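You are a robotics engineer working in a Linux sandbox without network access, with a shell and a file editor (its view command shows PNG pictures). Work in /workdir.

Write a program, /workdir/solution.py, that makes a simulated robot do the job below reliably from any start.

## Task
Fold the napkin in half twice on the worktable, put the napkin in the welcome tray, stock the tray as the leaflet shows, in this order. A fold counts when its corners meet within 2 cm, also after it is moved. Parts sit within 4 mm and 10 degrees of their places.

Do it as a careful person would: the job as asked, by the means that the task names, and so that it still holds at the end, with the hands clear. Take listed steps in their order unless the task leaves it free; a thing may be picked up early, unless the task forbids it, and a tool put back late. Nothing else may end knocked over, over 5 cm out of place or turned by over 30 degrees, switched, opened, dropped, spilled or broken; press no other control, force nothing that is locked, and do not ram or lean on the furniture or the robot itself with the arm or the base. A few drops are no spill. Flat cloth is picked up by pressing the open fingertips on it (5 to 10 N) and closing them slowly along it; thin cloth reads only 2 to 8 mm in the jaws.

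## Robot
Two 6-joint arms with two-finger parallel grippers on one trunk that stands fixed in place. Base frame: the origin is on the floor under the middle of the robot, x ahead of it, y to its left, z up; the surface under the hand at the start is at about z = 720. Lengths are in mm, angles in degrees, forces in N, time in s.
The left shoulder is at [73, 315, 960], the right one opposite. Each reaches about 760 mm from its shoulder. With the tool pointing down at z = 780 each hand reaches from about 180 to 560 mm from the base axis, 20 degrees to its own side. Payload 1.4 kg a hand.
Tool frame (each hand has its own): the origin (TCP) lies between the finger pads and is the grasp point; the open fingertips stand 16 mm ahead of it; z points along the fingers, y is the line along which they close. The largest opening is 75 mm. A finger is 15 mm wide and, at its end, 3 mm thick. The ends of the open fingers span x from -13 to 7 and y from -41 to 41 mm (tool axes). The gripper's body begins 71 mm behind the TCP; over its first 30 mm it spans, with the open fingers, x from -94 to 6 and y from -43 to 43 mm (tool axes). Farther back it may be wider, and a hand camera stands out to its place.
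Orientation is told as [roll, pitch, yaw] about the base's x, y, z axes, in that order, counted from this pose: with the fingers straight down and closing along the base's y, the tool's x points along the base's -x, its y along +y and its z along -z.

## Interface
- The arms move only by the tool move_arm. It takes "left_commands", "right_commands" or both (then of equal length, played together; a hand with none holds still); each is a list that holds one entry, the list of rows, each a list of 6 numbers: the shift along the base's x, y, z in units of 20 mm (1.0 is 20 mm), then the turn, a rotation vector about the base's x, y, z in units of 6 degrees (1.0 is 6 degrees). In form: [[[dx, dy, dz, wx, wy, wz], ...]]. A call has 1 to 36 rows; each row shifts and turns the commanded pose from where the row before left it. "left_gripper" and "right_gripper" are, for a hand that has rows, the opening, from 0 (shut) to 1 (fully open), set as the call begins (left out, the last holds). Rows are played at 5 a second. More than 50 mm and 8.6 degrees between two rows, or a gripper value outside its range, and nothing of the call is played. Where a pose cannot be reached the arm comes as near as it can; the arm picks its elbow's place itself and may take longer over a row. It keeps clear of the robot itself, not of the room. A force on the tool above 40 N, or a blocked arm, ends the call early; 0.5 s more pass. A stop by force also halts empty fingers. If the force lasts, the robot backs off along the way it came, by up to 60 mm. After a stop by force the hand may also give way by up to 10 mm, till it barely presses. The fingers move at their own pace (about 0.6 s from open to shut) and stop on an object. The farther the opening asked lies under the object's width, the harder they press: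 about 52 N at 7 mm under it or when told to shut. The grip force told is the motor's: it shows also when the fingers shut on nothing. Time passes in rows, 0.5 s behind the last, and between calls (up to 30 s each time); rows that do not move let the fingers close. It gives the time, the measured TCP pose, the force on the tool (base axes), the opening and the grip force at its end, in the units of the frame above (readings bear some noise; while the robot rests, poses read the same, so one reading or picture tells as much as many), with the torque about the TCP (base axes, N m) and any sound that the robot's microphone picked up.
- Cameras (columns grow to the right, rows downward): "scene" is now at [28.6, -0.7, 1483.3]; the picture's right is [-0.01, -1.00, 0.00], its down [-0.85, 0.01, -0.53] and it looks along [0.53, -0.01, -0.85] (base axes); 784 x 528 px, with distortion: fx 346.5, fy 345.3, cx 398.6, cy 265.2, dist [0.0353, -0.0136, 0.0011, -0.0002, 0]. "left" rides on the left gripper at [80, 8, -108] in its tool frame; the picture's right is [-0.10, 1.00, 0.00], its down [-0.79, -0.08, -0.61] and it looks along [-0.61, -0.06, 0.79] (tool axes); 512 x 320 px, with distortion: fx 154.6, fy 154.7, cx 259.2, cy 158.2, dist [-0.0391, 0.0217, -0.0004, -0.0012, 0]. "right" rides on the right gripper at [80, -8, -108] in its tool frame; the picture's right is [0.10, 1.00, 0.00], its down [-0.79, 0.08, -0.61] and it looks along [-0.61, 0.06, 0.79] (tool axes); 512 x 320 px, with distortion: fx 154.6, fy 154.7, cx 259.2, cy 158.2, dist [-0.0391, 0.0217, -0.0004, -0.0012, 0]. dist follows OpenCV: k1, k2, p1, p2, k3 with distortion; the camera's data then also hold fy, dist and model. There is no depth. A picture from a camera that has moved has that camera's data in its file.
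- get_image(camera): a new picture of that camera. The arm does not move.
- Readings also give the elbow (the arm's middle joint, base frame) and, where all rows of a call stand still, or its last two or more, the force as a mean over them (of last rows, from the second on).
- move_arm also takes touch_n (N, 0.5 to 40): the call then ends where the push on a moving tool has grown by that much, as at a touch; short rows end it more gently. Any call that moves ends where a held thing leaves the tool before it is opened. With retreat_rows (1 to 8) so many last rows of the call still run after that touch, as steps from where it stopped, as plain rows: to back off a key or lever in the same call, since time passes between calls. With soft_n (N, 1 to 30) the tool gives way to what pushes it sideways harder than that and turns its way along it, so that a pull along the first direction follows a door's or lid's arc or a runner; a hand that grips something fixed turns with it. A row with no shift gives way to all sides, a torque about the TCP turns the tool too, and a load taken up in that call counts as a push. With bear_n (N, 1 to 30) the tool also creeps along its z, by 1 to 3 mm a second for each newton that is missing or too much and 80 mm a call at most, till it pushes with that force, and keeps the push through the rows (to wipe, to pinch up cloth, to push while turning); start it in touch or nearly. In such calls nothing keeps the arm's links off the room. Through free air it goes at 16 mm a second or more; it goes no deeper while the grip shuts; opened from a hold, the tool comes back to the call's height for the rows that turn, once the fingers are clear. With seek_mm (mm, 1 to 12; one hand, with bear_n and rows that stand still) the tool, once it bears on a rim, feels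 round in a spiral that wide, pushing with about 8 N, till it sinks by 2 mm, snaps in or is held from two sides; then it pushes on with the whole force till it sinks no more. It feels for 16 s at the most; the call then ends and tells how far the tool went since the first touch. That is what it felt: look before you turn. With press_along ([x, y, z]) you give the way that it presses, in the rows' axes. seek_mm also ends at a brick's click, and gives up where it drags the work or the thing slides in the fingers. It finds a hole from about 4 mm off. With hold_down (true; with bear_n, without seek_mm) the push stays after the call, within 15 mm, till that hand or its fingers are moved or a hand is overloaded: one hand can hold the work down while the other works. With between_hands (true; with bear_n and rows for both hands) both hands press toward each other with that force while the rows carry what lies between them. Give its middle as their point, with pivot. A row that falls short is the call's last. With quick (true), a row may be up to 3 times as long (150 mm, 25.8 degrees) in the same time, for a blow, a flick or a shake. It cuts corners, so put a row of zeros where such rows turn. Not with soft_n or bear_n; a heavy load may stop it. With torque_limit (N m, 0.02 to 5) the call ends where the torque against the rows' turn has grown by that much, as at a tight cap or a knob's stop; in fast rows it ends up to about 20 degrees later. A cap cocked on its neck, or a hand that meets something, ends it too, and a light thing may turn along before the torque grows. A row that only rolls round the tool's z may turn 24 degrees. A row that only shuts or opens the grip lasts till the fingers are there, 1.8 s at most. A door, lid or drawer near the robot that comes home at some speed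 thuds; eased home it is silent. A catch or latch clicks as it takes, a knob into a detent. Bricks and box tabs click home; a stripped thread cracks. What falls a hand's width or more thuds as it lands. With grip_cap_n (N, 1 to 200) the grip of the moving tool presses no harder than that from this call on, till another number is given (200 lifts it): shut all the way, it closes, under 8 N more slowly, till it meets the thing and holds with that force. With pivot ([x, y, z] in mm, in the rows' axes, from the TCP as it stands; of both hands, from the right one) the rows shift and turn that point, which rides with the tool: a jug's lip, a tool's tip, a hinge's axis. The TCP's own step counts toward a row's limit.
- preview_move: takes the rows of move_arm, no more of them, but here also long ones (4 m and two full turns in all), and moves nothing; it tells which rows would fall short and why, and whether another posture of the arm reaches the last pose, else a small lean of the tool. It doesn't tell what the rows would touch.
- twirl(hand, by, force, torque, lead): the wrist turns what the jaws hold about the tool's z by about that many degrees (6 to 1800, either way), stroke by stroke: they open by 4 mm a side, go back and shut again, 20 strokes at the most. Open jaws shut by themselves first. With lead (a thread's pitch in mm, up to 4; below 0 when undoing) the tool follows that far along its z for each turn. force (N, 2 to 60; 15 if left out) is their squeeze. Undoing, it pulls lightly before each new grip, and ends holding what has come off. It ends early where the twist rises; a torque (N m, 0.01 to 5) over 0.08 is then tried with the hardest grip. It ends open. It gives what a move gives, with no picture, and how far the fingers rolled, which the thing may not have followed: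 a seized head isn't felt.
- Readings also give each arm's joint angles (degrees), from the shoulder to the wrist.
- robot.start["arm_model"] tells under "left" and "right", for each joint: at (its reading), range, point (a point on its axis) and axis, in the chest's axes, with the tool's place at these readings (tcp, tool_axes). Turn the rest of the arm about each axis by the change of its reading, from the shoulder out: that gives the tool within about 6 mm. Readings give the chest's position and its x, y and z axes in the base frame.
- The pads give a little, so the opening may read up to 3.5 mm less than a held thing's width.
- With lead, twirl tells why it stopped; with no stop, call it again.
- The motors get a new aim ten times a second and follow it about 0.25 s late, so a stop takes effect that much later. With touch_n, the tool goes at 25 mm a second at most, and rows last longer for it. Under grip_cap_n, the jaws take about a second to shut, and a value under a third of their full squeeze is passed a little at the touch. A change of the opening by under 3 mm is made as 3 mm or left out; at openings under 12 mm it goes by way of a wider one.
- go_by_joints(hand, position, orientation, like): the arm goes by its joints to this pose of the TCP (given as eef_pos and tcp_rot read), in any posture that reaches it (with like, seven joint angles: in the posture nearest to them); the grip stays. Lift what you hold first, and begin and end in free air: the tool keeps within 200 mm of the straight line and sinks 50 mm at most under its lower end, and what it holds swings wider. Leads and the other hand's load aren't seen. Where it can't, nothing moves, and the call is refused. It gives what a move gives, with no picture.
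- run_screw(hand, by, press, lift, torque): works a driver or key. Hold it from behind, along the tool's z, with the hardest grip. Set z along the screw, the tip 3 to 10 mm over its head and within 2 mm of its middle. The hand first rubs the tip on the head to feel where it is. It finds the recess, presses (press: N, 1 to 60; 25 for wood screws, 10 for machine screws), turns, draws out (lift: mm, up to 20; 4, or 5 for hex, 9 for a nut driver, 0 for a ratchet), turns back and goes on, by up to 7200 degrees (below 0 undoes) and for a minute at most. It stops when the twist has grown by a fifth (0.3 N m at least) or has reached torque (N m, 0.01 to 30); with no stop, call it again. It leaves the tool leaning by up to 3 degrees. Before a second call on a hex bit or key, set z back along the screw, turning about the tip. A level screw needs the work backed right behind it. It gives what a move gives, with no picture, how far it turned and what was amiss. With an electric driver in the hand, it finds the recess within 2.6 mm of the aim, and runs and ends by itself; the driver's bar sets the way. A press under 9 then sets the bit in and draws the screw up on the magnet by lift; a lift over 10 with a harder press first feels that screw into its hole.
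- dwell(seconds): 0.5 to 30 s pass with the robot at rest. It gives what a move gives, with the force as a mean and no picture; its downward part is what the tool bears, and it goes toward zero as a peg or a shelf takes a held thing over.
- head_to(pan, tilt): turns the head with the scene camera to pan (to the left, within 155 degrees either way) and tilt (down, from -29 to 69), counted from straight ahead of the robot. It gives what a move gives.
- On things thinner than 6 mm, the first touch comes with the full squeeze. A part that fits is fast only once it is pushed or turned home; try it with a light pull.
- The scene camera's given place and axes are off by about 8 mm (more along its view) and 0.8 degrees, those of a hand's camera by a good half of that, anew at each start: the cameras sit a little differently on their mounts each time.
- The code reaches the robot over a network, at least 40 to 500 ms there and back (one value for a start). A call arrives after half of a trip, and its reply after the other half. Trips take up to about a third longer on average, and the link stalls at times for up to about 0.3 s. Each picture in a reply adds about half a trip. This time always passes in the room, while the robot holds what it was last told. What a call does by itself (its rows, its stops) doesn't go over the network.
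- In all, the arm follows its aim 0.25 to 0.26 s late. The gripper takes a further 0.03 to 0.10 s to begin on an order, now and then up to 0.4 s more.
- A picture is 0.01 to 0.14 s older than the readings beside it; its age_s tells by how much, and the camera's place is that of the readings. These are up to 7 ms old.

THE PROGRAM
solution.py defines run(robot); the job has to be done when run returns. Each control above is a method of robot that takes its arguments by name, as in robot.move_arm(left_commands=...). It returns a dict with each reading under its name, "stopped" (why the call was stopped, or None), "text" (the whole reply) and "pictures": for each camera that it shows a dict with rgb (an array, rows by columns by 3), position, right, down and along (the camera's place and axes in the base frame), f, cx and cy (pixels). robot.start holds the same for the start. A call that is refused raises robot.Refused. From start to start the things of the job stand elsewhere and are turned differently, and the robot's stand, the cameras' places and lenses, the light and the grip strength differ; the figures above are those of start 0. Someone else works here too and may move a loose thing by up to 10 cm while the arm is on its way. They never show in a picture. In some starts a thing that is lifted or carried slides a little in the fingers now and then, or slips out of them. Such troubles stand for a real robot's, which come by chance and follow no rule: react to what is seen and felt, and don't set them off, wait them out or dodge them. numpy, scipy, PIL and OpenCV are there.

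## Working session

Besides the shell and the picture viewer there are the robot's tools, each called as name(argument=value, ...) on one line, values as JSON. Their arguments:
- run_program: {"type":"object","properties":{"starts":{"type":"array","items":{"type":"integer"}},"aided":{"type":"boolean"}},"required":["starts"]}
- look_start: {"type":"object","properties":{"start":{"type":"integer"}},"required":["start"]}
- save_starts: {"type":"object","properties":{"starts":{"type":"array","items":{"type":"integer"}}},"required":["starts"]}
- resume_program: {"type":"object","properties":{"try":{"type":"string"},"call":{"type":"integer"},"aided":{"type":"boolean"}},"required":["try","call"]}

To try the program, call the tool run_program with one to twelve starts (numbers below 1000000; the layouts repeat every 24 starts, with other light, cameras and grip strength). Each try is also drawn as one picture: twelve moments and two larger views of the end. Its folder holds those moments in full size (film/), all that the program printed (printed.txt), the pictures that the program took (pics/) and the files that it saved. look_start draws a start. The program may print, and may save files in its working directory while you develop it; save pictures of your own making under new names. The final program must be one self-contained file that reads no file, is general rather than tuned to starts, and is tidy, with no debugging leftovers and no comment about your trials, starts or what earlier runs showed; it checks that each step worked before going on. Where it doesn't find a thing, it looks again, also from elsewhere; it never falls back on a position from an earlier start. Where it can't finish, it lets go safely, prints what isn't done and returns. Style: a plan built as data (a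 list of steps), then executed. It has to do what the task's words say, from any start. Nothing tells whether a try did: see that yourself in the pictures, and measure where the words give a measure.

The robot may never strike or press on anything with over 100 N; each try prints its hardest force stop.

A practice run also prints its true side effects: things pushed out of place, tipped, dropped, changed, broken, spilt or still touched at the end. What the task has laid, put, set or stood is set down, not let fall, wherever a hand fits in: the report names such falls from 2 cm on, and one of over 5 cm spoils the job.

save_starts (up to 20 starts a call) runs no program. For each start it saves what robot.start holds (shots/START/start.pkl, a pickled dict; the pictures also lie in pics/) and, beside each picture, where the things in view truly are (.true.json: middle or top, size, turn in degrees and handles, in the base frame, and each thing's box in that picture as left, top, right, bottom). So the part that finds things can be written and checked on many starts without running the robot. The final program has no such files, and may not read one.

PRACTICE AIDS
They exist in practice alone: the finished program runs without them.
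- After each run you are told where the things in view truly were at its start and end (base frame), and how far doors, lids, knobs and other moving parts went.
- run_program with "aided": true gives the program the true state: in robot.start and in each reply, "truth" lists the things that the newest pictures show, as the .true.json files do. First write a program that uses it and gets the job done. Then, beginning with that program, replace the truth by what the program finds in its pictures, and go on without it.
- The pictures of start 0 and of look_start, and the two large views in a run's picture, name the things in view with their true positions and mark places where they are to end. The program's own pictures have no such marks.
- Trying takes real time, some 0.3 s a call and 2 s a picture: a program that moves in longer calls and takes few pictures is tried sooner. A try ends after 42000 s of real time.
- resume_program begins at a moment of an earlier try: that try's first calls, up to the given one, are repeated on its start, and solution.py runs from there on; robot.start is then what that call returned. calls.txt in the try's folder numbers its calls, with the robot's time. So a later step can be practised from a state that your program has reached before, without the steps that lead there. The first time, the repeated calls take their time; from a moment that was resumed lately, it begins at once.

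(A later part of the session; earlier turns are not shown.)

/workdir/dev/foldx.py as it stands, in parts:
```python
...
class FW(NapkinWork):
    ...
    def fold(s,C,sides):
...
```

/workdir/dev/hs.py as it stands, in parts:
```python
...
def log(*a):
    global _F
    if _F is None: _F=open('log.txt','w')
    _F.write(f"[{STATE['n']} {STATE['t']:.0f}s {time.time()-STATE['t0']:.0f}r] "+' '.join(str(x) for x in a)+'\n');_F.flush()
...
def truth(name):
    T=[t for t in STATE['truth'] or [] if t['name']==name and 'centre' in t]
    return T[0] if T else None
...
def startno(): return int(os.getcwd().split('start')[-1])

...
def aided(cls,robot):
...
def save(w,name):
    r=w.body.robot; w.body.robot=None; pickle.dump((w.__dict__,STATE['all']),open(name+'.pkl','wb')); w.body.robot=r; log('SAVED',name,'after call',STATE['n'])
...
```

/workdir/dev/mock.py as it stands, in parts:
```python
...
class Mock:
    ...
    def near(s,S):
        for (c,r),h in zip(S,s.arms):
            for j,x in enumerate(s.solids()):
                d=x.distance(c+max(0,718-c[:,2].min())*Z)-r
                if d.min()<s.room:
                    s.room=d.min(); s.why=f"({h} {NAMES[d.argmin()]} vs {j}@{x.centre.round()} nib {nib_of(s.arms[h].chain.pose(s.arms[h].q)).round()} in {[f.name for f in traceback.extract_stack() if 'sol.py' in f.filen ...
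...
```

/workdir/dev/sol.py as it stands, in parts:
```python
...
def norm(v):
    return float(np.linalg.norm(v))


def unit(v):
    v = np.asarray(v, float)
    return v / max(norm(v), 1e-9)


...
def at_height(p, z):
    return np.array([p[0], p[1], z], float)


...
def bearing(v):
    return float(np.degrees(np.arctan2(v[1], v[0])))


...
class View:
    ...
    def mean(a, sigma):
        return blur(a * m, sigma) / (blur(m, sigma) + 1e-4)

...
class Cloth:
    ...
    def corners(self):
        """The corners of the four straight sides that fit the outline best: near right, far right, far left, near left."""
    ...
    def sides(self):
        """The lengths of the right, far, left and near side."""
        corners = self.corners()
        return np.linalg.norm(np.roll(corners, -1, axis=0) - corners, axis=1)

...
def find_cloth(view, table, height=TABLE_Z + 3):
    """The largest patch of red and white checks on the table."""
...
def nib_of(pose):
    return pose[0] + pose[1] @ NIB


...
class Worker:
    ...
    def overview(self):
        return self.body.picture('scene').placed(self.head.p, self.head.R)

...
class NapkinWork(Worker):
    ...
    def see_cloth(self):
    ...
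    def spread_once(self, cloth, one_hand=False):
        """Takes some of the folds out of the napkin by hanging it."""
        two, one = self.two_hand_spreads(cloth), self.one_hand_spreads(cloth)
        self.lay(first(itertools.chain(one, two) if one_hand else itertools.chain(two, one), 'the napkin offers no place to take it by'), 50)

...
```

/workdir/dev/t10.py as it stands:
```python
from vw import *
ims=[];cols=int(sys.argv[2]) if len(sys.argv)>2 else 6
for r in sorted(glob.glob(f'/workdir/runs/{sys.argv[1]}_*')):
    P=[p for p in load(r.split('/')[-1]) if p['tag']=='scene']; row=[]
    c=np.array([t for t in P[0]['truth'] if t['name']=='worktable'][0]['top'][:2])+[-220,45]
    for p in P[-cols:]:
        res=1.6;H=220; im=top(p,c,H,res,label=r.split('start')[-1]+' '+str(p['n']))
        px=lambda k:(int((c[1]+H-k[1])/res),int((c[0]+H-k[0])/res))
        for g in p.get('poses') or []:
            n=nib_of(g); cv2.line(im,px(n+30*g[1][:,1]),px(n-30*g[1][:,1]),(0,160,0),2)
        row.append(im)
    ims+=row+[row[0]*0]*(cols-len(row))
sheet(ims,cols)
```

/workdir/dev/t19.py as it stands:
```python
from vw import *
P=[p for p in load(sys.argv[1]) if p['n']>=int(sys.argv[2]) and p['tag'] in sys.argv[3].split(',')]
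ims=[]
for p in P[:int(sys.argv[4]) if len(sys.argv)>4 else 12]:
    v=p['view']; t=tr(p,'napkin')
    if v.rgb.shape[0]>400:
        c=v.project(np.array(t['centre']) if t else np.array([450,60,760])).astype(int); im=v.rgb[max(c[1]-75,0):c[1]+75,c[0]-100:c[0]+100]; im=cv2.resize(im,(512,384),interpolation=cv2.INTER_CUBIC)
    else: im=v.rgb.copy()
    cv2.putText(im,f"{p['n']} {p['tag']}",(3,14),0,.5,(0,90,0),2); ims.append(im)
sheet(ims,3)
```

```bash
cd /workdir/dev; cat > p_fold.py <<'E'
import sys; sys.path.insert(0,'/workdir/dev')
from foldx import *
def OC(): return np.array(truth('napkin')['own_corners'],float)
def gaps():
    oc=OC(); return [round(norm(oc[i]-oc[j])) for i,j in ((0,1),(2,3),(1,2),(3,0),(0,2),(1,3))]
def before(s,cs):
    oc=OC(); s.held=[int(np.linalg.norm((oc-c)[:,:2],axis=1).argmin()) for c in cs]; s.cs=cs
    s.free_c=[i for i in range(4) if min(norm((oc[i]-c)[:2]) for c in cs)>60]
def true_bottom(s):
    B=[at_height(p,720) for p in OC()[s.free_c]]
    if s.stage==1: return B
    # fold 2: stack + fold end from the picture
    v=STATE['pics'][-1]['view']; c=find_cloth(v,s.table); st=(B[0]+B[1])/2; way=s.way
    d=c.outline-st; al=d@way; ac=d@X; sel=(al<40)&(ac>20)&(ac<124); sl,o=np.polyfit(ac[sel],al[sel],1)
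    return [st,st+unit(X+np.clip(sl,-.3,.3)*way)*norm(s.cs[0]-s.cs[1])]
FW.before=before; FW.true_bottom=true_bottom
_b=FW.bottom
def bottom(s,way): s.way=way; return _b(s,way)
FW.bottom=bottom
@guarded
def run(robot):
    w=aided(FW,robot); k=startno()//24; w.UNPINCH=k%2==0
    def hook(tag,pinches=None):
        if tag=='plan':
            STATE['pics'][-1]['poses']=[p.pose for p in pinches.values()]; log('PLAN',[(p.point.round(),round(p.yaw),p.lean) for p in pinches.values()]); return
        log('  ',tag,*[f'{a.name[0]} open {a.opening} nib {nib_of(a.pose)}' for a in w.arms])
        if tag in('hang','over') and w.stage: w.overview(); STATE['pics'][-1]['tag']=tag
    sol.HOOK=hook; w.stage=0
    def see(tag):
        c=w.see_cloth(); STATE['pics'][-1]['cloth']=c; log('SEE',tag,'area',round(c.area/NAPKIN**2,2),'sides',c.sides().round(),'true',truth('napkin')['lies_open'],gaps()); return c
    for i in range(7):
        c=see('spread'); oc=OC(); near=oc[np.argsort(oc[:,0])[:2]]
        if c.area>.87*NAPKIN**2 and norm(near[0]-near[1])>272: break
        try: w.spread_once(c)
        except Trouble as e: log('TROUBLE',e,[a.opening for a in w.arms])
    else: return
    save(w,'flat'); w.stage=1
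    oc=OC(); oc[:,2]=720; C=oc[np.argsort([bearing(p-oc.mean(0)) for p in oc])]
    w.fold(C,[3]); c=see('fold1'); save(w,'half'); w.stage=2
    w.fold(c.corners(),[0,2]); c=see('fold2'); save(w,'quarter')
E
cp p_fold.py ../solution.py
```

```text
(no output)
```

run_program(starts=[0,26,51,77,108,136,165,185], aided=true)

```text
start 0: the program ran to its end; ended at 354 s after 134 calls; force stops 0; side effects: none; picture: runs/018_start0/film.png
truly, at the start (base frame, mm): napkin middle [457.0, 40.0, 742.0], its own corners [[462.0, 38.0, 720.0], [503.0, -40.0, 725.0], [401.0, 6.0, 721.0], [464.0, 132.0, 721.0]], 20% lying open; worktable top [660.0, -5.0, 720.0], turned -90.0 degrees; welcome tray top [536.0, -276.0, 726.0], turned 166.0 degrees; welcome tray middle [521.0, -337.0, 734.0], turned 166.0 degrees; schnapps flask middle [333.0, 363.0, 790.0], turned -149.0 degrees; cranberry jam jar middle [661.0, 262.0, 740.0], turned -86.0 degrees; apricot jam jar middle [267.0, 301.0, 740.0], turned 87.0 degrees; little honey jar middle [602.0, 360.0, 753.0], turned -122.0 degrees; pewter cup middle [539.0, 404.0, 751.0], turned 52.0 degrees; pewter cup middle [424.0, 365.0, 751.0], turned -92.0 degrees; souvenir cow bell middle [422.0, 285.0, 757.0], turned -92.0 degrees; wooden heart middle [410.0, 481.0, 730.0], turned 179.0 degrees; pantry board middle [463.0, 324.0, 724.0], turned -92.0 degrees
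truly, at the end (base frame, mm): napkin middle [454.0, 61.0, 722.0], its own corners [[318.0, -87.0, 728.0], [315.0, 204.0, 721.0], [594.0, 206.0, 732.0], [594.0, -78.0, 724.0]], 92% lying open; worktable top [660.0, -5.0, 720.0], turned -90.0 degrees; welcome tray top [536.0, -276.0, 726.0], turned 166.0 degrees; welcome tray middle [521.0, -337.0, 734.0], turned 166.0 degrees; schnapps flask middle [333.0, 363.0, 790.0], turned -149.0 degrees; cranberry jam jar middle [661.0, 262.0, 740.0], turned -86.0 degrees; apricot jam jar middle [267.0, 301.0, 740.0], turned 87.0 degrees; little honey jar middle [602.0, 360.0, 753.0], turned -122.0 degrees; pewter cup middle [424.0, 365.0, 751.0], turned -92.0 degrees; souvenir cow bell middle [422.0, 285.0, 757.0], turned -92.0 degrees; pantry board middle [463.0, 324.0, 724.0], turned -92.0 degrees; welcome tray leaflet middle [821.0, -29.0, 853.0], turned -92.0 degrees

start 26: the program ran to its end; ended at 394 s after 146 calls; force stops 0; side effects: none; picture: runs/018_start26/film.png
truly, at the start (base frame, mm): napkin middle [507.0, 90.0, 742.0], its own corners [[512.0, 88.0, 720.0], [553.0, 10.0, 725.0], [451.0, 56.0, 721.0], [514.0, 182.0, 721.0]], 20% lying open; worktable top [710.0, 45.0, 720.0], turned -90.0 degrees; welcome tray top [589.0, -256.0, 726.0], turned 158.0 degrees; welcome tray middle [565.0, -314.0, 734.0], turned 158.0 degrees; schnapps flask middle [622.0, 447.0, 790.0], turned -78.0 degrees; cranberry jam jar middle [638.0, 369.0, 753.0], turned -78.0 degrees; apricot jam jar middle [387.0, 305.0, 753.0], turned -1.0 degrees; little honey jar middle [565.0, 354.0, 753.0], turned -78.0 degrees; pewter cup middle [501.0, 464.0, 751.0], turned 85.0 degrees; pewter cup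 middle [429.0, 436.0, 751.0], turned -13.0 degrees; souvenir cow bell middle [446.0, 292.0, 757.0], turned 97.0 degrees; wooden heart middle [394.0, 359.0, 759.0], turned -172.0 degrees; pantry board middle [522.0, 386.0, 724.0], turned -78.0 degrees
truly, at the end (base frame, mm): napkin middle [572.0, 70.0, 728.0], its own corners [[642.0, 229.0, 721.0], [448.0, 43.0, 732.0], [623.0, -80.0, 721.0], [471.0, 129.0, 724.0]], 42% lying open; worktable top [710.0, 45.0, 720.0], turned -90.0 degrees; welcome tray top [589.0, -256.0, 726.0], turned 158.0 degrees; welcome tray middle [565.0, -314.0, 734.0], turned 158.0 degrees; schnapps flask middle [622.0, 447.0, 790.0], turned -78.0 degrees; cranberry jam jar middle [638.0, 369.0, 753.0], turned -78.0 degrees; apricot jam jar middle [387.0, 305.0, 753.0], turned -1.0 degrees; little honey jar middle [565.0, 354.0, 753.0], turned -78.0 degrees; pewter cup middle [501.0, 464.0, 751.0], turned 85.0 degrees; pewter cup middle [429.0, 436.0, 751.0], turned -13.0 degrees; souvenir cow bell middle [446.0, 292.0, 757.0], turned 97.0 degrees; wooden heart middle [394.0, 359.0, 759.0], turned -172.0 degrees; pantry board middle [522.0, 386.0, 724.0], turned -78.0 degrees; welcome tray leaflet middle [830.0, 137.0, 853.0], turned -84.0 degrees

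start 51: the program ran to its end; ended at 125 s after 55 calls; force stops 1, the hardest at 41 N; side effects: none; picture: runs/018_start51/film.png
truly, at the start (base frame, mm): napkin middle [457.0, 40.0, 742.0], its own corners [[462.0, 38.0, 720.0], [503.0, -40.0, 725.0], [401.0, 6.0, 721.0], [464.0, 132.0, 721.0]], 20% lying open; worktable top [660.0, -5.0, 720.0], turned -90.0 degrees; welcome tray top [536.0, -342.0, 726.0], turned 124.0 degrees; welcome tray middle [484.0, -378.0, 734.0], turned 124.0 degrees; schnapps flask middle [494.0, 492.0, 740.0], turned -1.0 degrees; cranberry jam jar middle [652.0, 255.0, 740.0], turned 93.0 degrees; apricot jam jar middle [351.0, 200.0, 740.0], turned 1.0 degrees; little honey jar middle [495.0, 290.0, 753.0], turned -90.0 degrees; pewter cup middle [495.0, 370.0, 751.0], turned -90.0 degrees; pewter cup middle [367.0, 412.0, 751.0], turned 123.0 degrees; souvenir cow bell middle [420.0, 290.0, 757.0], turned -90.0 degrees; wooden heart middle [280.0, 363.0, 730.0], turned 129.0 degrees; pantry board middle [460.0, 330.0, 724.0], turned -90.0 degrees
truly, at the end (base frame, mm): napkin middle [505.0, 10.0, 723.0], its own corners [[527.0, 98.0, 721.0], [608.0, -166.0, 724.0], [331.0, -82.0, 721.0], [451.0, 160.0, 721.0]], 79% lying open; worktable top [660.0, -5.0, 720.0], turned -90.0 degrees; welcome tray top [536.0, -342.0, 726.0], turned 124.0 degrees; welcome tray middle [484.0, -378.0, 734.0], turned 124.0 degrees; schnapps flask middle [494.0, 492.0, 740.0], turned -1.0 degrees; cranberry jam jar middle [652.0, 255.0, 740.0], turned 93.0 degrees; apricot jam jar middle [351.0, 200.0, 740.0], turned 1.0 degrees; welcome tray leaflet middle [783.0, 50.0, 853.0], turned -88.0 degrees
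EXC n move
    self.follow({arm: arm.along_line(*poses) for arm, poses in ways.items()}, **options)
    ~~~~~~~~~~~^^^^^^^^^^^^^^^^^^^^^^^^^^^^^^^^^^^^^^^^^^^^^^^^^^^^^^^^^^^^^^^^^^^^^^^^^
  File "/workdir/dev/sol.py", line 656, in follow
    raise Trouble(why)
sol.Trouble: a hand fell short of its way

start 77: the program ran to its end; ended at 290 s after 117 calls; force stops 0; side effects: none; picture: runs/018_start77/film.png
truly, at the start (base frame, mm): napkin middle [457.0, 40.0, 742.0], its own corners [[462.0, 38.0, 720.0], [503.0, -40.0, 725.0], [401.0, 6.0, 721.0], [464.0, 132.0, 721.0]], 20% lying open; worktable top [660.0, -5.0, 720.0], turned -90.0 degrees; welcome tray top [485.0, -279.0, 726.0], turned 180.0 degrees; welcome tray middle [485.0, -342.0, 734.0], turned 180.0 degrees; schnapps flask middle [541.0, 495.0, 740.0], turned 1.0 degrees; cranberry jam jar middle [592.0, 264.0, 753.0], turned -176.0 degrees; apricot jam jar middle [258.0, 251.0, 739.0], turned 107.0 degrees; little honey jar middle [644.0, 383.0, 740.0], turned -89.0 degrees; pewter cup middle [487.0, 371.0, 751.0], turned -88.0 degrees; pewter cup middle [398.0, 463.0, 736.0], turned -8.0 degrees; souvenir cow bell middle [415.0, 288.0, 757.0], turned -88.0 degrees; wooden heart middle [311.0, 468.0, 730.0], turned 8.0 degrees; pantry board middle [454.0, 329.0, 724.0], turned -88.0 degrees
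truly, at the end (base frame, mm): napkin middle [434.0, 35.0, 722.0], its own corners [[306.0, -125.0, 729.0], [277.0, 164.0, 721.0], [560.0, 190.0, 736.0], [591.0, -97.0, 723.0]], 95% lying open; worktable top [660.0, -5.0, 720.0], turned -90.0 degrees; welcome tray top [485.0, -279.0, 726.0], turned 180.0 degrees; welcome tray middle [485.0, -342.0, 734.0], turned 180.0 degrees; cranberry jam jar middle [592.0, 264.0, 753.0], turned -176.0 degrees; apricot jam jar middle [258.0, 251.0, 739.0], turned 107.0 degrees; little honey jar middle [644.0, 383.0, 740.0], turned -89.0 degrees; pewter cup middle [487.0, 371.0, 751.0], turned -88.0 degrees; pewter cup middle [398.0, 463.0, 736.0], turned -8.0 degrees; souvenir cow bell middle [415.0, 288.0, 757.0], turned -88.0 degrees; wooden heart middle [311.0, 468.0, 730.0], turned 8.0 degrees; pantry board middle [454.0, 329.0, 724.0], turned -88.0 degrees; welcome tray leaflet middle [763.0, -66.0, 853.0], turned -92.0 degrees
EXC .items()}, **options)
    ~~~~~~~~~~~^^^^^^^^^^^^^^^^^^^^^^^^^^^^^^^^^^^^^^^^^^^^^^^^^^^^^^^^^^^^^^^^^^^^^^^^^
  File "/workdir/dev/sol.py", line 656, in follow
    raise Trouble(why)
sol.Trouble: stopped in row 4 (left hand): the held thing left the tool; the commanded pose is now the measured one

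start 108: the program ran to its end; ended at 317 s after 125 calls; force stops 0; side effects: none; picture: runs/018_start108/film.png
truly, at the start (base frame, mm): napkin middle [507.0, 90.0, 742.0], its own corners [[512.0, 88.0, 720.0], [553.0, 10.0, 725.0], [451.0, 56.0, 721.0], [514.0, 182.0, 721.0]], 20% lying open; worktable top [710.0, 45.0, 720.0], turned -90.0 degrees; welcome tray top [476.0, -158.0, 726.0], turned -173.0 degrees; welcome tray middle [484.0, -220.0, 734.0], turned -173.0 degrees; schnapps flask middle [739.0, 458.0, 740.0], turned -86.0 degrees; cranberry jam jar middle [662.0, 263.0, 740.0], turned 9.0 degrees; apricot jam jar middle [397.0, 311.0, 753.0], turned 63.0 degrees; little honey jar middle [552.0, 342.0, 753.0], turned -86.0 degrees; pewter cup middle [659.0, 370.0, 751.0], turned 114.0 degrees; pewter cup middle [460.0, 437.0, 751.0], turned -21.0 degrees; souvenir cow bell middle [478.0, 337.0, 757.0], turned -86.0 degrees; wooden heart middle [587.0, 460.0, 759.0], turned -92.0 degrees; pantry board middle [515.0, 380.0, 724.0], turned -86.0 degrees
truly, at the end (base frame, mm): napkin middle [512.0, 113.0, 723.0], its own corners [[646.0, -36.0, 727.0], [636.0, 248.0, 721.0], [378.0, 257.0, 731.0], [367.0, -22.0, 725.0]], 89% lying open; worktable top [710.0, 45.0, 720.0], turned -90.0 degrees; welcome tray top [476.0, -158.0, 726.0], turned -173.0 degrees; welcome tray middle [484.0, -220.0, 734.0], turned -173.0 degrees; schnapps flask middle [739.0, 458.0, 740.0], turned -86.0 degrees; cranberry jam jar middle [662.0, 263.0, 740.0], turned 9.0 degrees; apricot jam jar middle [397.0, 311.0, 753.0], turned 63.0 degrees; little honey jar middle [552.0, 342.0, 753.0], turned -86.0 degrees; pewter cup middle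 [659.0, 370.0, 751.0], turned 114.0 degrees; pewter cup middle [460.0, 437.0, 751.0], turned -21.0 degrees; souvenir cow bell middle [478.0, 337.0, 757.0], turned -86.0 degrees; wooden heart middle [587.0, 460.0, 759.0], turned -92.0 degrees; pantry board middle [515.0, 380.0, 724.0], turned -86.0 degrees
EXC  self.pinch(poses)
    ~~~~~~~~~~^^^^^^^
  File "/workdir/dev/sol.py", line 1109, in pinch
    self.check_held(poses)
    ~~~~~~~~~~~~~~~^^^^^^^
  File "/workdir/dev/sol.py", line 1113, in check_held
    raise Trouble('the napkin is not in the fingers')
sol.Trouble: the napkin is not in the fingers

start 136: the program ran to its end; ended at 166 s after 66 calls; force stops 0; side effects: none; picture: runs/018_start136/film.png
truly, at the start (base frame, mm): napkin middle [407.0, 40.0, 742.0], its own corners [[412.0, 38.0, 720.0], [453.0, -40.0, 725.0], [351.0, 6.0, 721.0], [414.0, 132.0, 721.0]], 20% lying open; worktable top [610.0, -5.0, 720.0], turned -90.0 degrees; welcome tray top [545.0, -390.0, 726.0], turned 104.0 degrees; welcome tray middle [483.0, -405.0, 734.0], turned 104.0 degrees; schnapps flask middle [539.0, 496.0, 740.0], turned 2.0 degrees; cranberry jam jar middle [551.0, 266.0, 753.0], turned 166.0 degrees; apricot jam jar middle [261.0, 265.0, 753.0], turned -21.0 degrees; little honey jar middle [445.0, 290.0, 753.0], turned -90.0 degrees; pewter cup middle [278.0, 411.0, 751.0], turned 143.0 degrees; pewter cup middle [370.0, 370.0, 751.0], turned -90.0 degrees; souvenir cow bell middle [370.0, 290.0, 757.0], turned -90.0 degrees; wooden heart middle [267.0, 329.0, 759.0], turned -140.0 degrees; pantry board middle [410.0, 330.0, 724.0], turned -90.0 degrees
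truly, at the end (base frame, mm): napkin middle [403.0, 10.0, 722.0], its own corners [[267.0, 159.0, 724.0], [551.0, 140.0, 721.0], [537.0, -143.0, 729.0], [249.0, -121.0, 723.0]], 94% lying open; worktable top [610.0, -5.0, 720.0], turned -90.0 degrees; welcome tray top [545.0, -390.0, 726.0], turned 104.0 degrees; welcome tray middle [483.0, -405.0, 734.0], turned 104.0 degrees; cranberry jam jar middle [551.0, 266.0, 753.0], turned 166.0 degrees; apricot jam jar middle [261.0, 265.0, 753.0], turned -21.0 degrees; little honey jar middle [445.0, 290.0, 753.0], turned -90.0 degrees; pewter cup middle [278.0, 411.0, 751.0], turned 143.0 degrees; pewter cup middle [370.0, 370.0, 751.0], turned -90.0 degrees; souvenir cow bell middle [370.0, 290.0, 757.0], turned -90.0 degrees; wooden heart middle [267.0, 329.0, 759.0], turned -140.0 degrees; pantry board middle [410.0, 330.0, 724.0], turned -90.0 degrees; welcome tray leaflet middle [719.0, 55.0, 853.0], turned -87.0 degrees
EXC items()}, **options)
    ~~~~~~~~~~~^^^^^^^^^^^^^^^^^^^^^^^^^^^^^^^^^^^^^^^^^^^^^^^^^^^^^^^^^^^^^^^^^^^^^^^^^
  File "/workdir/dev/sol.py", line 656, in follow
    raise Trouble(why)
sol.Trouble: stopped in row 4 (right hand): the held thing left the tool; the commanded pose is now the measured one

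start 165: the program ran to its end; ended at 265 s after 110 calls; force stops 0; side effects: none; picture: runs/018_start165/film.png
truly, at the start (base frame, mm): napkin middle [457.0, 90.0, 742.0], its own corners [[462.0, 88.0, 720.0], [503.0, 10.0, 725.0], [401.0, 56.0, 721.0], [464.0, 182.0, 721.0]], 20% lying open; worktable top [660.0, 45.0, 720.0], turned -90.0 degrees; welcome tray top [414.0, -233.0, 726.0], turned -84.0 degrees; welcome tray middle [476.0, -227.0, 734.0], turned -84.0 degrees; schnapps flask middle [650.0, 537.0, 740.0], turned -29.0 degrees; cranberry jam jar middle [659.0, 307.0, 740.0], turned 88.0 degrees; apricot jam jar middle [350.0, 340.0, 753.0], turned -90.0 degrees; little honey jar middle [495.0, 340.0, 753.0], turned -90.0 degrees; pewter cup middle [505.0, 513.0, 736.0], turned -2.0 degrees; pewter cup middle [420.0, 420.0, 751.0], turned -90.0 degrees; souvenir cow bell middle [420.0, 340.0, 757.0], turned -90.0 degrees; wooden heart middle [328.0, 401.0, 759.0], turned -170.0 degrees; pantry board middle [460.0, 380.0, 724.0], turned -90.0 degrees
truly, at the end (base frame, mm): napkin middle [503.0, 108.0, 726.0], its own corners [[441.0, 13.0, 721.0], [593.0, 118.0, 721.0], [432.0, 43.0, 737.0], [401.0, 56.0, 729.0]], 31% lying open; worktable top [660.0, 45.0, 720.0], turned -90.0 degrees; welcome tray top [414.0, -233.0, 726.0], turned -84.0 degrees; welcome tray middle [476.0, -227.0, 734.0], turned -84.0 degrees; schnapps flask middle [650.0, 537.0, 740.0], turned -29.0 degrees; cranberry jam jar middle [659.0, 307.0, 740.0], turned 88.0 degrees; apricot jam jar middle [350.0, 340.0, 753.0], turned -90.0 degrees; little honey jar middle [495.0, 340.0, 753.0], turned -90.0 degrees; pewter cup middle [505.0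, 513.0, 736.0], turned -2.0 degrees; pewter cup middle [420.0, 420.0, 751.0], turned -90.0 degrees; souvenir cow bell middle [420.0, 340.0, 757.0], turned -90.0 degrees; wooden heart middle [328.0, 401.0, 759.0], turned -170.0 degrees; pantry board middle [460.0, 380.0, 724.0], turned -90.0 degrees

start 185: the program ran to its end; ended at 163 s after 69 calls; force stops 0; side effects: none; picture: runs/018_start185/film.png
truly, at the start (base frame, mm): napkin middle [457.0, 90.0, 742.0], its own corners [[462.0, 88.0, 720.0], [503.0, 10.0, 725.0], [401.0, 56.0, 721.0], [464.0, 182.0, 721.0]], 20% lying open; worktable top [660.0, 45.0, 720.0], turned -90.0 degrees; welcome tray top [471.0, -310.0, 726.0], turned -2.0 degrees; welcome tray middle [474.0, -247.0, 734.0], turned -2.0 degrees; schnapps flask middle [688.0, 488.0, 740.0], turned 134.0 degrees; cranberry jam jar middle [660.0, 306.0, 740.0], turned -88.0 degrees; apricot jam jar middle [304.0, 279.0, 749.0], turned 84.0 degrees; little honey jar middle [495.0, 340.0, 753.0], turned -90.0 degrees; pewter cup middle [325.0, 385.0, 751.0], turned -87.0 degrees; pewter cup middle [471.0, 451.0, 751.0], turned -35.0 degrees; souvenir cow bell middle [353.0, 446.0, 757.0], turned -103.0 degrees; wooden heart middle [647.0, 407.0, 730.0], turned -75.0 degrees; pantry board middle [460.0, 380.0, 724.0], turned -90.0 degrees
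truly, at the end (base frame, mm): napkin middle [460.0, 94.0, 723.0], its own corners [[311.0, 226.0, 721.0], [593.0, 208.0, 721.0], [595.0, 1.0, 721.0], [340.0, -62.0, 721.0]], 82% lying open; worktable top [660.0, 45.0, 720.0], turned -90.0 degrees; welcome tray top [471.0, -310.0, 726.0], turned -2.0 degrees; welcome tray middle [474.0, -247.0, 734.0], turned -2.0 degrees; schnapps flask middle [688.0, 488.0, 740.0], turned 134.0 degrees; cranberry jam jar middle [660.0, 306.0, 740.0], turned -88.0 degrees; apricot jam jar middle [304.0, 279.0, 749.0], turned 84.0 degrees; little honey jar middle [495.0, 340.0, 753.0], turned -90.0 degrees; pewter cup middle [325.0, 385.0, 751.0], turned -87.0 degrees; wooden heart middle [647.0, 407.0, 730.0], turned -75.0 degrees; welcome tray leaflet middle [801.0, 18.0, 853.0], turned -84.0 degrees; pantry board middle [460.0, 380.0, 724.0], turned -90.0 degrees
EXC n move
    self.follow({arm: arm.along_line(*poses) for arm, poses in ways.items()}, **options)
    ~~~~~~~~~~~^^^^^^^^^^^^^^^^^^^^^^^^^^^^^^^^^^^^^^^^^^^^^^^^^^^^^^^^^^^^^^^^^^^^^^^^^
  File "/workdir/dev/sol.py", line 656, in follow
    raise Trouble(why)
sol.Trouble: a hand fell short of its way
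```

```bash
cd /workdir/dev; cat > sm.sh <<'E'
for r in ../runs/$1_*; do echo ${r##*start}: $(grep -h "SEE\|TROUBLE\|  stopped\|^sol.Tr\|  !" $r/log.txt | sed 's/sides.*true/T/; s/ [0-9]*s [0-9]*r//; s/SEE//; s/spread area//; s/stopped//g; s/, / /g' | grep -v "!.*held thing" | cut -c1-${2:-75} | tr '\n' ';'); done
E
sh sm.sh 018; python t10.py 018 8; python - <<'E'
import cv2
a=cv2.imread('/workdir/dev/a.png'); cv2.imwrite('/workdir/dev/a.png',cv2.resize(a,None,fx=.7,fy=.7,interpolation=cv2.INTER_AREA))
E
```

```text
0: [15] 0.2 T 0.2 [88 141 112 94 69 176];[38] 0.59 T 0.57 [253 289 204 91 263 330];[58] 0.57 T 0.56 [233 290 165 95 246 317];[77] 0.54 T 0.53 [231 263 175 79 241 296];[96] 0.55 T 0.55 [219 290 170 87 257 294];[97] ! left hand out of reach approached as far as the arm can: row 27 (;[97] TROUBLE a hand fell short of its way [50.0 50.2];[99] 0.55 T 0.55 [219 290 170 87 257 294];[118] 0.57 T 0.57 [205 280 160 98 278 263];
108: [15] 0.2 T 0.2 [88 141 112 94 69 176];[34] 0.51 T 0.51 [291 242 90 123 312 193];[54] 0.42 T 0.44 [267 282 142 252 134 311];[73] 0.52 T 0.52 [221 282 153 107 254 300];[92] 0.57 T 0.59 [288 256 129 140 310 295];[113] 0.93 T 0.88 [281 284 253 283 398 380];sol.Trouble: the napkin is not in the fingers;
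136: [15] 0.2 T 0.2 [88 141 112 94 69 176];[37] 0.84 T 0.83 [271 295 291 141 259 404];[57] 0.94 T 0.94 [282 281 269 292 401 394];[64] in row 4 (right hand): the held thing left the tool; the commande;sol.Trouble: in row 4 (right hand): the held thing left the tool; the comm;
165: [15] 0.2 T 0.2 [88 141 112 94 69 176];[38] 0.67 T 0.64 [252 294 230 90 266 334];[55] 0.93 T 0.91 [287 274 275 275 393 393];[81] fold1 area 0.49 T 0.5 [284 264 28 17 266 283];[110] fold2 area 0.3 T 0.31 [185 35 178 59 35 202];
185: [15] 0.2 T 0.2 [88 141 112 94 69 176];[37] 0.56 T 0.56 [174 284 236 138 199 310];[48] TROUBLE the left hand cannot reach [584. 14. 761.] [30.0 30.0];[51] 0.53 T 0.54 [165 271 208 138 190 302];[69] ! left hand out of reach approached as far as the arm can: row 4 (r; c=w.see_cloth(); STATE['pics'][-1]['cloth']=c; log('',tag,'area',round(;sol.Trouble: a hand fell short of its way;
26: [15] 0.2 T 0.2 [88 141 112 94 69 176];[37] 0.55 T 0.55 [291 292 118 146 367 186];[48] TROUBLE the right hand cannot reach [634. -49. 759.] [30.2 29.6];[51] 0.53 T 0.52 [285 291 132 151 366 174];[71] 0.51 T 0.51 [290 294 162 164 367 159];[91] 0.53 T 0.52 [288 294 167 151 364 163];[111] 0.53 T 0.51 [288 288 192 159 363 146];[130] 0.48 T 0.47 [270 272 213 172 343 111];
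51: [15] 0.2 T 0.2 [88 141 112 94 69 176];[39] 0.8 T 0.79 [280 263 288 76 272 340];[48] in row 1 (right hand): the force on the tool passed its limit at ;[50] ! left hand out of reach approached as far as the arm can: row 2 (r;[50] TROUBLE a hand fell short of its way [29.5 29.6];[53] 0.8 T 0.79 [276 270 289 98 266 362];[54] ! left hand out of reach approached as far as the arm can: row 25 (;[54] TROUBLE a hand fell short of its way [49.5 49.6];[55] ! right hand out of reach approached as far as the arm can: row 1 (; c=w.see_cloth(); STATE['pics'][-1]['cloth']=c; log('',tag,'area',round(;sol.Trouble: a hand fell short of its way;
77: [15] 0.2 T 0.2 [88 141 112 94 69 176];[35] 0.37 T 0.36 [169 251 71 100 182 258];[46] TROUBLE the left hand cannot reach [597. 121. 754.] [30.0 30.0];[49] 0.36 T 0.35 [171 256 69 99 184 261];[58] ! right hand out of reach approached as far as the arm can: row 4 (;[60] TROUBLE a hand fell short of its way [29.7 30.1];[63] 0.41 T 0.41 [174 277 108 111 217 269];[64] ! left hand out of reach approached as far as the arm can: row 29 (;[64] TROUBLE a hand fell short of its way [49.7 50.1];[67] 0.41 T 0.41 [174 277 108 111 217 269];[85] 0.69 T 0.68 [242 245 166 217 306 311];[106] 0.95 T 0.95 [291 266 276 286 386 404];[115] in row 4 (left hand): the held thing left the tool; the commande;sol.Trouble: in row 4 (left hand): the held thing left the tool; the comma;
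```

View /workdir/dev/a.png

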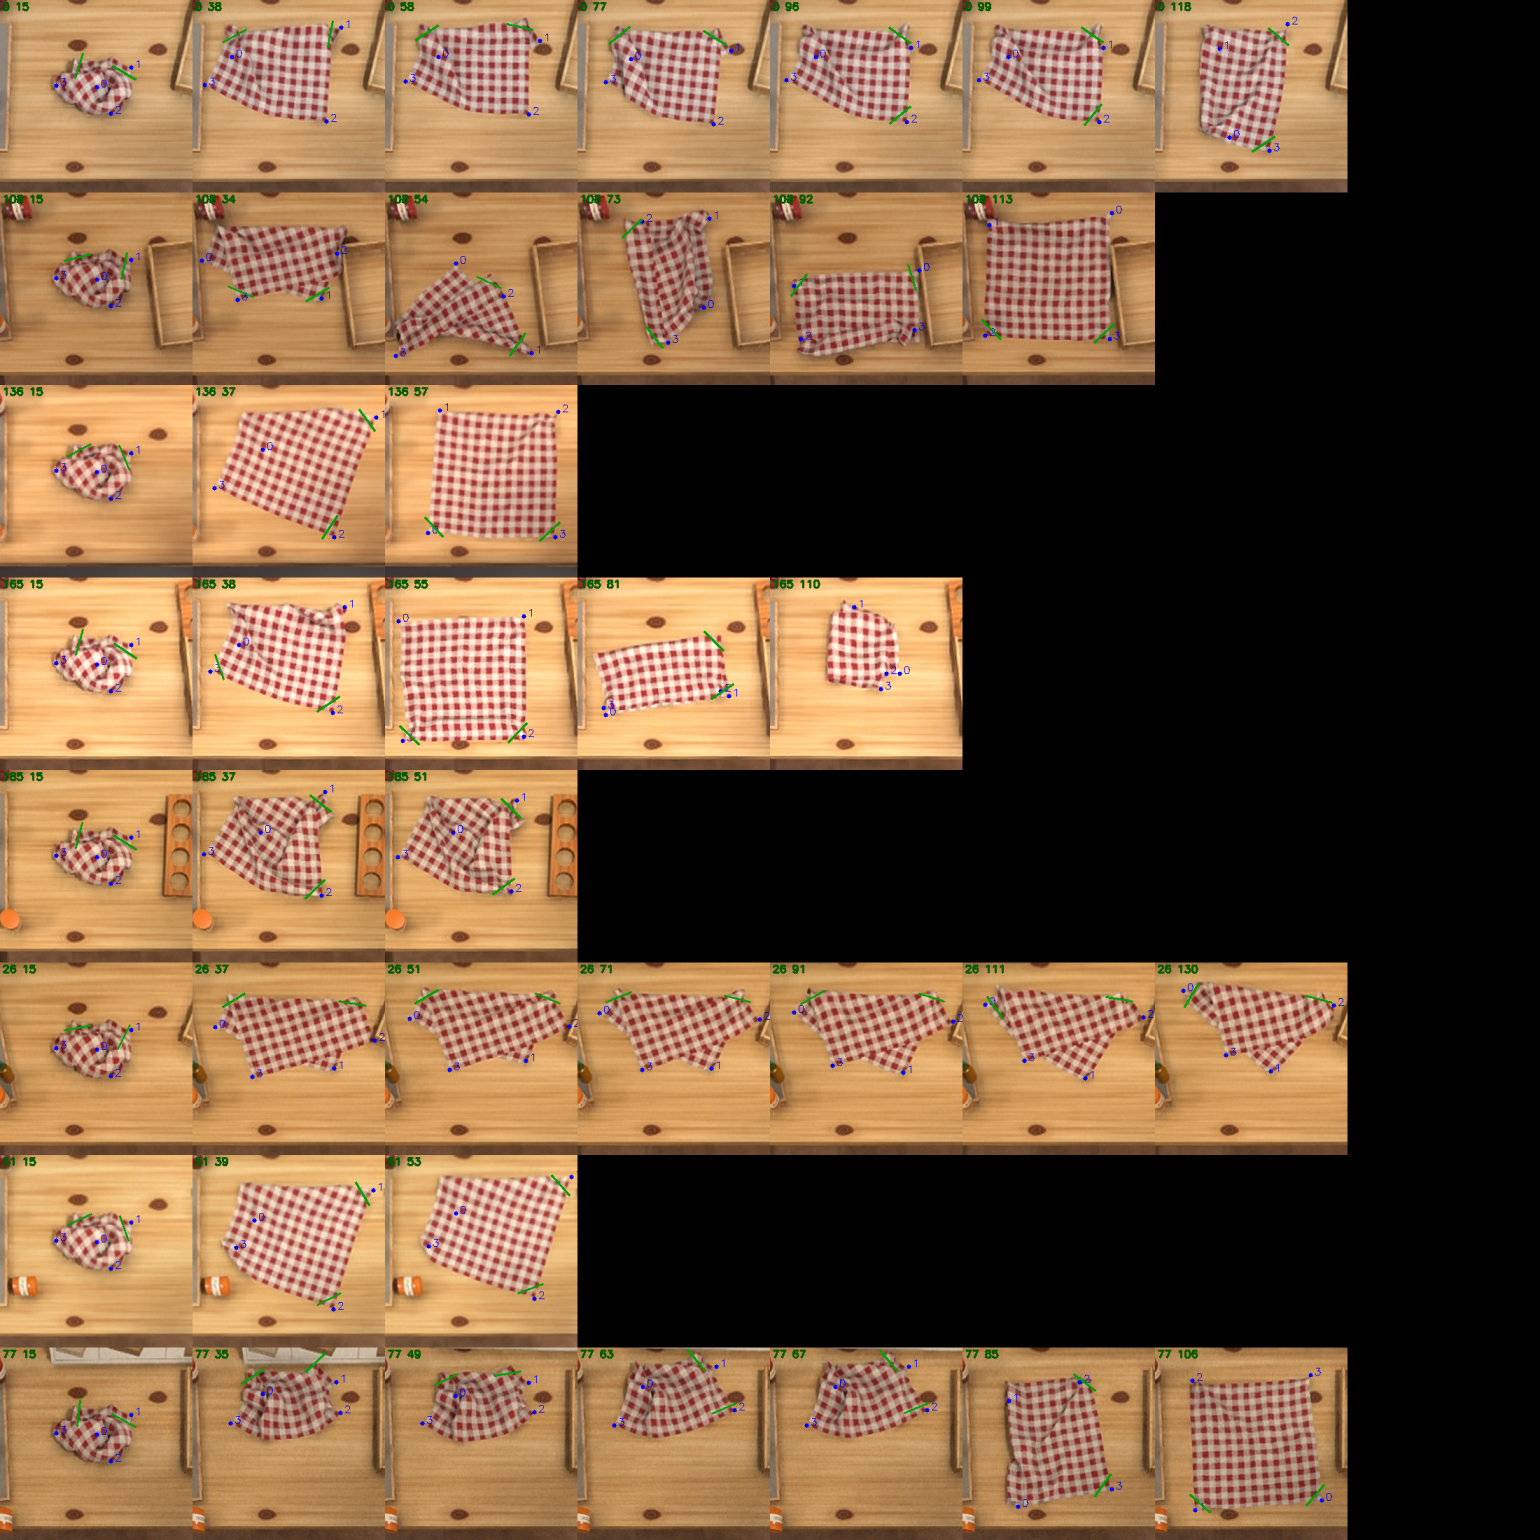

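```bash
cd /workdir/runs; f(){ echo "== $1"; awk -F'[[ ]' -v a=$2 -v b=$3 '$2>=a && $2<=b && /^\[/' 018_start$1/log.txt | grep -v "SEE\|SAVED" | sed 's/ [0-9]*s [0-9]*r//; s/array//g; s/  */ /g; s/mount.*//; s/innov.*at/at/' | cut -c1-${4:-260}; }; f 0 96 97 330; f 51 39 55 330; f 185 51 69 330|tail -5; f 77 49 64 330; f 136 57 64; f 77 106 115; f 108 113 125
```

```text
== 0
[96] NAP 751.0 0.55 [[531, 155, 721], [550, -63, 722], [380, -53, 724], [475, 221, 725]]
[96] PLAN [(([580., -37., 720.]), -36, 30), (([397., -38., 720.]), 40, 30)]
[97] ! left hand out of reach, approached as far as the arm can: row 27 (row 27: the arm is stretched; short by 11.0 mm and 1.0 degrees)
[97] TROUBLE a hand fell short of its way [50.0, 50.2]
== 51
[39] NAP 739.0 0.79 [[511, 118, 721], [580, -153, 721], [307, -62, 723], [448, 160, 721]]
[39] PLAN [(([ 571., -129., 720.]), -60, 45), (([330., -52., 720.]), 27, 30)]
[41] look left fit 0.60 at [ 565.1 -124.1 802.9] [-60.5 44.7 -0. ] 
[42] look right fit 0.95 at [328.7 -60.4 796. ] [26.5 27.7 -1. ] 
[47] pressed l open 50.4 nib [ 584.2 -138.7 723.4] r open 50.4 nib [329.2 -53.2 718.5]
[48] stopped stopped in row 1 (right hand): the force on the tool passed its limit at 41 N (the readings are from after the stop); the commanded pose is now the measured one
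[48] grip left 16.2 0.5N nib [ 586.9 -139.5 726.6] [-63. 49.1 3.4] F [ 1.8 -1.4 1.7] right 25.6 0.1N nib [331.9 -44.5 720.5] [27.1 31.1 1.3] F [-0.6 2. 1.9]
[49] grip left 29.5 0.1N nib [ 587.9 -140.7 732.1] [-63.2 49.3 3.6] F [-5.4 4. 1.5] right 29.6 0.1N nib [332.8 -45.3 720.7] [27.1 31.1 1. ] F [ 0.9 1.6 -0.3]
[50] ! left hand out of reach, approached as far as the arm can: row 2 (row 2: the arm is stretched; short by 12.0 mm and 1.0 degrees)
[50] TROUBLE a hand fell short of its way [29.5, 29.6]
[53] NAP 740.0 0.79 [[527, 98, 721], [608, -166, 724], [331, -82, 721], [451, 160, 721]]
[53] PLAN [(([354., -73., 720.]), 21, 30), (([ 590., -142., 720.]), -47, 20)]
[54] ! left hand out of reach, approached as far as the arm can: row 25 (row 25: the arm would meet the other arm; short by 6.0 mm and 0.0 degrees)
[54] TROUBLE a hand fell short of its way [49.5, 49.6]
[55] ! right hand out of reach, approached as far as the arm can: row 1 (row 1: the arm would meet the other arm; short by 12.0 mm and 1.0 degrees)
[55] Traceback (most recent call last):
[64] hang l open 1.9 nib [ 349.3 170.6 1055.6] r open 2.1 nib [ 346.9 -30.2 1057.5]
[66] down l open 1.9 nib [582.2 206.5 725. ] r open 2.1 nib [580.4 9.7 733.7]
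[67] grip left 29.8 0.1N nib [581.4 207.5 725.9] [35.8 7. -6.5] F [-3.4 0.9 0.9] right 30.0 0.0N nib [580. 10.1 733.5] [110.9 3.4 -20.9] F [2.2 2.4 0.4]
[69] ! left hand out of reach, approached as far as the arm can: row 4 (row 4: the arm can't take that pose from this posture; short by 8.0 mm and 0.0 degrees)
[69] Traceback (most recent call last):
== 77
[49] NAP 762.0 0.35 [[549, 99, 721], [580, -69, 721], [512, -81, 721], [485, 174, 723]]
[49] PLAN [(([586., 122., 720.]), 25, 20), (([600., -20., 720.]), 8, 30)]
[51] look left fit 0.72 at [585.2 118.3 804.9] [24.8 19.4 -0.5] 
[52] look right fit 0.69 at [591.8 -17.7 802.2] [ 7.6 35.2 2.2] 
[56] pressed l open 50.0 nib [594.3 117.1 719.9] r open 50.0 nib [614.7 -12.6 719.3]
[57] grip left 1.7 58.4N nib [606.3 112.2 720.6] [25.9 23.4 -3.6] F [-6.7 2.7 5.4] right 10.1 56.9N nib [619.7 -10.6 719.4] [ 7.5 35. 0.8] F [2.9 0.8 5.6]
[58] ! right hand out of reach, approached as far as the arm can: row 4 (row 4: the arm is stretched; short by 8.0 mm and 0.0 degrees)
[59] grip left 29.7 0.0N nib [596.5 115.8 745.4] [25.2 21.2 -1.6] F [ 0.1 0. -1.8] right 30.1 0.1N nib [621.4 -9.5 752.8] [ 7.3 35.3 1.2] F [-1.6 -0.7 0.7]
[60] TROUBLE a hand fell short of its way [29.7, 30.1]
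[63] NAP 760.0 0.41 [[571, 111, 721], [616, -57, 721], [517, -99, 721], [481, 176, 724]]
[63] PLAN [(([631., -12., 720.]), -51, 45), (([521., -76., 720.]), 23, 40)]
[64] ! left hand out of reach, approached as far as the arm can: row 29 (row 29: the arm is stretched; short by 9.0 mm and 1.0 degrees)
[64] TROUBLE a hand fell short of its way [49.7, 50.1]
== 136
[57] NAP 735.0 0.94 [[272, 162, 721], [553, 135, 721], [542, -134, 731], [261, -130, 724]]
[57] PLAN [(([285., 148., 720.]), -47, 0), (([ 275., -117., 720.]), 43, 0)]
[59] look left fit 0.90 at [284.9 142.1 801.8] [-47.6 -1.7 -1.1] 
[60] look right fit 0.93 at [ 272.7 -111.8 797.8] [42.5 -1. 1.2] 
[62] pressed l open 39.5 nib [282.5 147.7 718. ] r open 40.2 nib [ 274.7 -116.3 719.6]
[63] grip left 2.2 19.1N nib [285. 147.1 717.5] [-47.1 0.3 0.2] F [ 0. 0.2 13.4] right 0.5 4.1N nib [ 279. -109.8 719.3] [42.5 0.6 0.5] F [-1.6 -1.7 12. ]
[64] ! stopped in row 4 (right hand): the held thing left the tool; the commanded pose is now the measured one
[64] stopped stopped in row 4 (right hand): the held thing left the tool; the commanded pose is now the measured one
== 77
[106] NAP 749.0 0.95 [[310, -121, 721], [289, 169, 721], [564, 168, 749], [595, -95, 724]]
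[106] PLAN [(([303., 157., 720.]), -41, 0), (([ 322., -107., 720.]), 49, 0)]
[108] look left fit 0.80 at [305.7 153.3 798.9] [-41.2 -0. -0.8] 
[109] look right fit 0.70 at [ 322.3 -100.1 801.9] [49. -1.7 0.3] 
[113] pressed l open 40.2 nib [304.7 156.7 718.8] r open 39.8 nib [ 322.4 -106.3 720.2]
[114] grip left 1.3 5.3N nib [303.4 152.3 718.7] [-40.6 0.5 -0.2] F [-1.7 0.4 13.6] right 1.5 58.2N nib [ 322.8 -105.2 720.3] [49. 0.4 0.1] F [-2.2 0.3 11.3]
[115] ! stopped in row 4 (left hand): the held thing left the tool; the commanded pose is now the measured one
[115] stopped stopped in row 4 (left hand): the held thing left the tool; the commanded pose is now the measured one
== 108
[113] NAP 743.0 0.88 [[657, -32, 728], [636, 248, 721], [383, 257, 723], [374, -27, 725]]
[113] PLAN [(([396., 243., 720.]), -47, 0), (([388., -14., 720.]), 43, 0)]
[115] look left fit 0.79 at [394.9 240.2 800.9] [-46.8 -0.6 -0.1] 
[116] look right fit 0.72 at [385.5 -6. 801.8] [42.7 -0.1 1. ] 
[121] pressed l open 39.2 nib [395.8 242.4 719. ] r open 39.6 nib [390.8 -7.6 718.9]
[122] grip left 2.0 13.9N nib [398.7 241.4 718.8] [-46.6 0. 0.2] F [-3.9 1.6 8.4] right 0.0 2.4N nib [391.1 -4.1 718.8] [42.8 1.8 0.7] F [-4. -4.3 7.1]
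[124] grip left 30.0 0.0N nib [395.5 242.2 745.2] [-46.7 -0.5 -0.1] F [-0.3 0.1 -1.1] right 30.0 0.1N nib [391. -7.7 743.5] [43. 1.5 0.7] F [ 0.3 0.2 -1.1]
[125] Traceback (most recent call last):
```

```bash
cd /workdir/runs; f(){ echo "== $1"; awk -F'[[ ]' -v a=$2 -v b=$3 '$2>=a && $2<=b && /^\[/' 018_start$1/log.txt | grep -v "SEE\|SAVED\|look" | sed 's/ [0-9]*s [0-9]*r//; s/array//g; s/  */ /g; s/mount.*//; s/innov.*at/at/' | cut -c1-${4:-260}; }; f 165 55 110; cd ../dev; python t19.py 018_start165 55 scene,hang,mid,over
```

```text
== 165
[55] NAP 734.0 0.91 [[560, 279, 721], [566, -8, 729], [291, -7, 734], [285, 267, 726]]
[55] PLAN [(([299., 254., 720.]), -44, 0), (([304., 7., 720.]), 46, 0)]
[60] pressed l open 40.3 nib [300.8 254. 720.3] r open 39.5 nib [304.6 7.7 717.8]
[61] grip left 1.9 53.7N nib [296.1 249.7 720.1] [-43.3 -0.5 -1.3] F [-2.5 -1.8 16.2] right 2.3 53.7N nib [308.3 11.6 717.6] [46. 1.3 -0.1] F [-3.7 -2.9 8.1]
[64] hang l open 1.9 nib [ 262.1 253.7 1024.7] r open 2.3 nib [ 266.4 11.2 1030.6]
[65] NAP 1052.0 0.14 [[242, 244, 792], [299, -22, 814], [256, 1, 1045], [250, 259, 1035]]
[67] down l open 1.9 nib [501.6 253.4 851. ] r open 2.3 nib [501. 12.3 855.1]
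[68] NAP 876.0 0.51 [[359, 256, 725], [388, -26, 721], [490, 7, 871], [496, 258, 867]]
[68] aim [([359., 256., 720.]), ([388., -26., 720.])] span 238.52804584872638 256.6171554304237
[70] NAP 797.0 0.52 [[360, 256, 726], [388, -26, 721], [442, -2, 797], [425, 246, 789]]
[70] aim [([360., 256., 720.]), ([388., -26., 720.])] span 238.52804584872638 256.51660396291464
[73] over l open 1.9 nib [374.6 236.8 730.6] r open 2.3 nib [398.6 -3.6 729.3]
[74] NAP 746.0 0.47 [[359, 256, 726], [387, -29, 721], [390, -7, 746], [368, 241, 745]]
[76] grip left 39.9 0.0N nib [374.9 238. 721.3] [-39.4 -0.5 0.3] F [0.5 0.3 2.1] right 40.3 0.1N nib [399.5 -2. 719.9] [50.4 0.9 0.1] F [-0.1 -0.5 1.6]
[77] grip left 39.9 0.1N nib [375. 238. 721.3] [-39.4 -0.5 0.3] F [-0.1 0.8 1.1] right 40.3 0.1N nib [399.5 -2. 720. ] [50.4 0.9 0.1] F [-0.2 -0.1 0.7]
[81] NAP 741.0 0.5 [[346, 245, 722], [390, -36, 721], [390, -17, 741], [356, 245, 736]]
[81] PLAN [(([515., -2., 720.]), -46, 15), (([399., -21., 720.]), 34, 45)]
[89] pressed l open 39.9 nib [518.4 -2. 719.4] r open 40.3 nib [417.1 -5.2 722.5]
[90] grip left 1.9 54.4N nib [520.9 -7.4 719.5] [-45.8 17.2 -0.5] F [-3.2 1.4 10.3] right 2.3 7.6N nib [419.7 -4.1 722.9] [32.2 50.8 2. ] F [-1.5 -2. 4.2]
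[93] hang l open 1.9 nib [ 520.9 -43.7 1030.9] r open 2.3 nib [ 411.4 -55.2 1029. ]
[94] NAP 1046.0 0.12 [[479, -28, 733], [597, -56, 927], [404, -62, 1041], [428, -47, 762]]
[96] down l open 1.9 nib [479. 195.5 853.5] r open 2.3 nib [373.6 177.6 848.7]
[97] NAP 869.0 0.34 [[473, -9, 721], [547, 164, 756], [368, 169, 855], [416, 14, 729]]
[97] aim [([582.2, 45.3, 720. ]), ([444.5, 2.5, 720. ])] span 105.90231771506683 117.3471244221715
[99] NAP 800.0 0.31 [[463, 1, 721], [573, 146, 721], [436, 69, 791], [410, 33, 729]]
[99] aim [([574.2, 59.8, 720. ]), ([436.5, 17. , 720. ])] span 105.90231771506683 117.3471244221715
[102] over l open 1.9 nib [549.2 70.4 727.7] r open 2.3 nib [450.8 35.6 735.4]
[103] NAP 745.0 0.29 [[462, 1, 721], [579, 129, 721], [442, 31, 745], [411, 34, 730]]
[105] grip left 39.5 0.0N nib [558.8 65.5 722.1] [-37.9 16.1 0.5] F [ 2.4 -1.1 1.7] right 40.3 0.1N nib [456.9 41. 724.2] [41.9 46.8 -0.2] F [-1.5 -1.6 4.3]
[106] grip left 39.5 0.1N nib [558.8 65.6 722.1] [-37.9 16.1 0.5] F [ 2.1 -0.3 1. ] right 40.3 0.1N nib [456.9 41.2 724.2] [41.9 46.9 -0.1] F [-1.8 -2.8 4.5]
[110] NAP 744.0 0.31 [[441, 13, 721], [593, 118, 721], [432, 43, 737], [401, 56, 729]]
```

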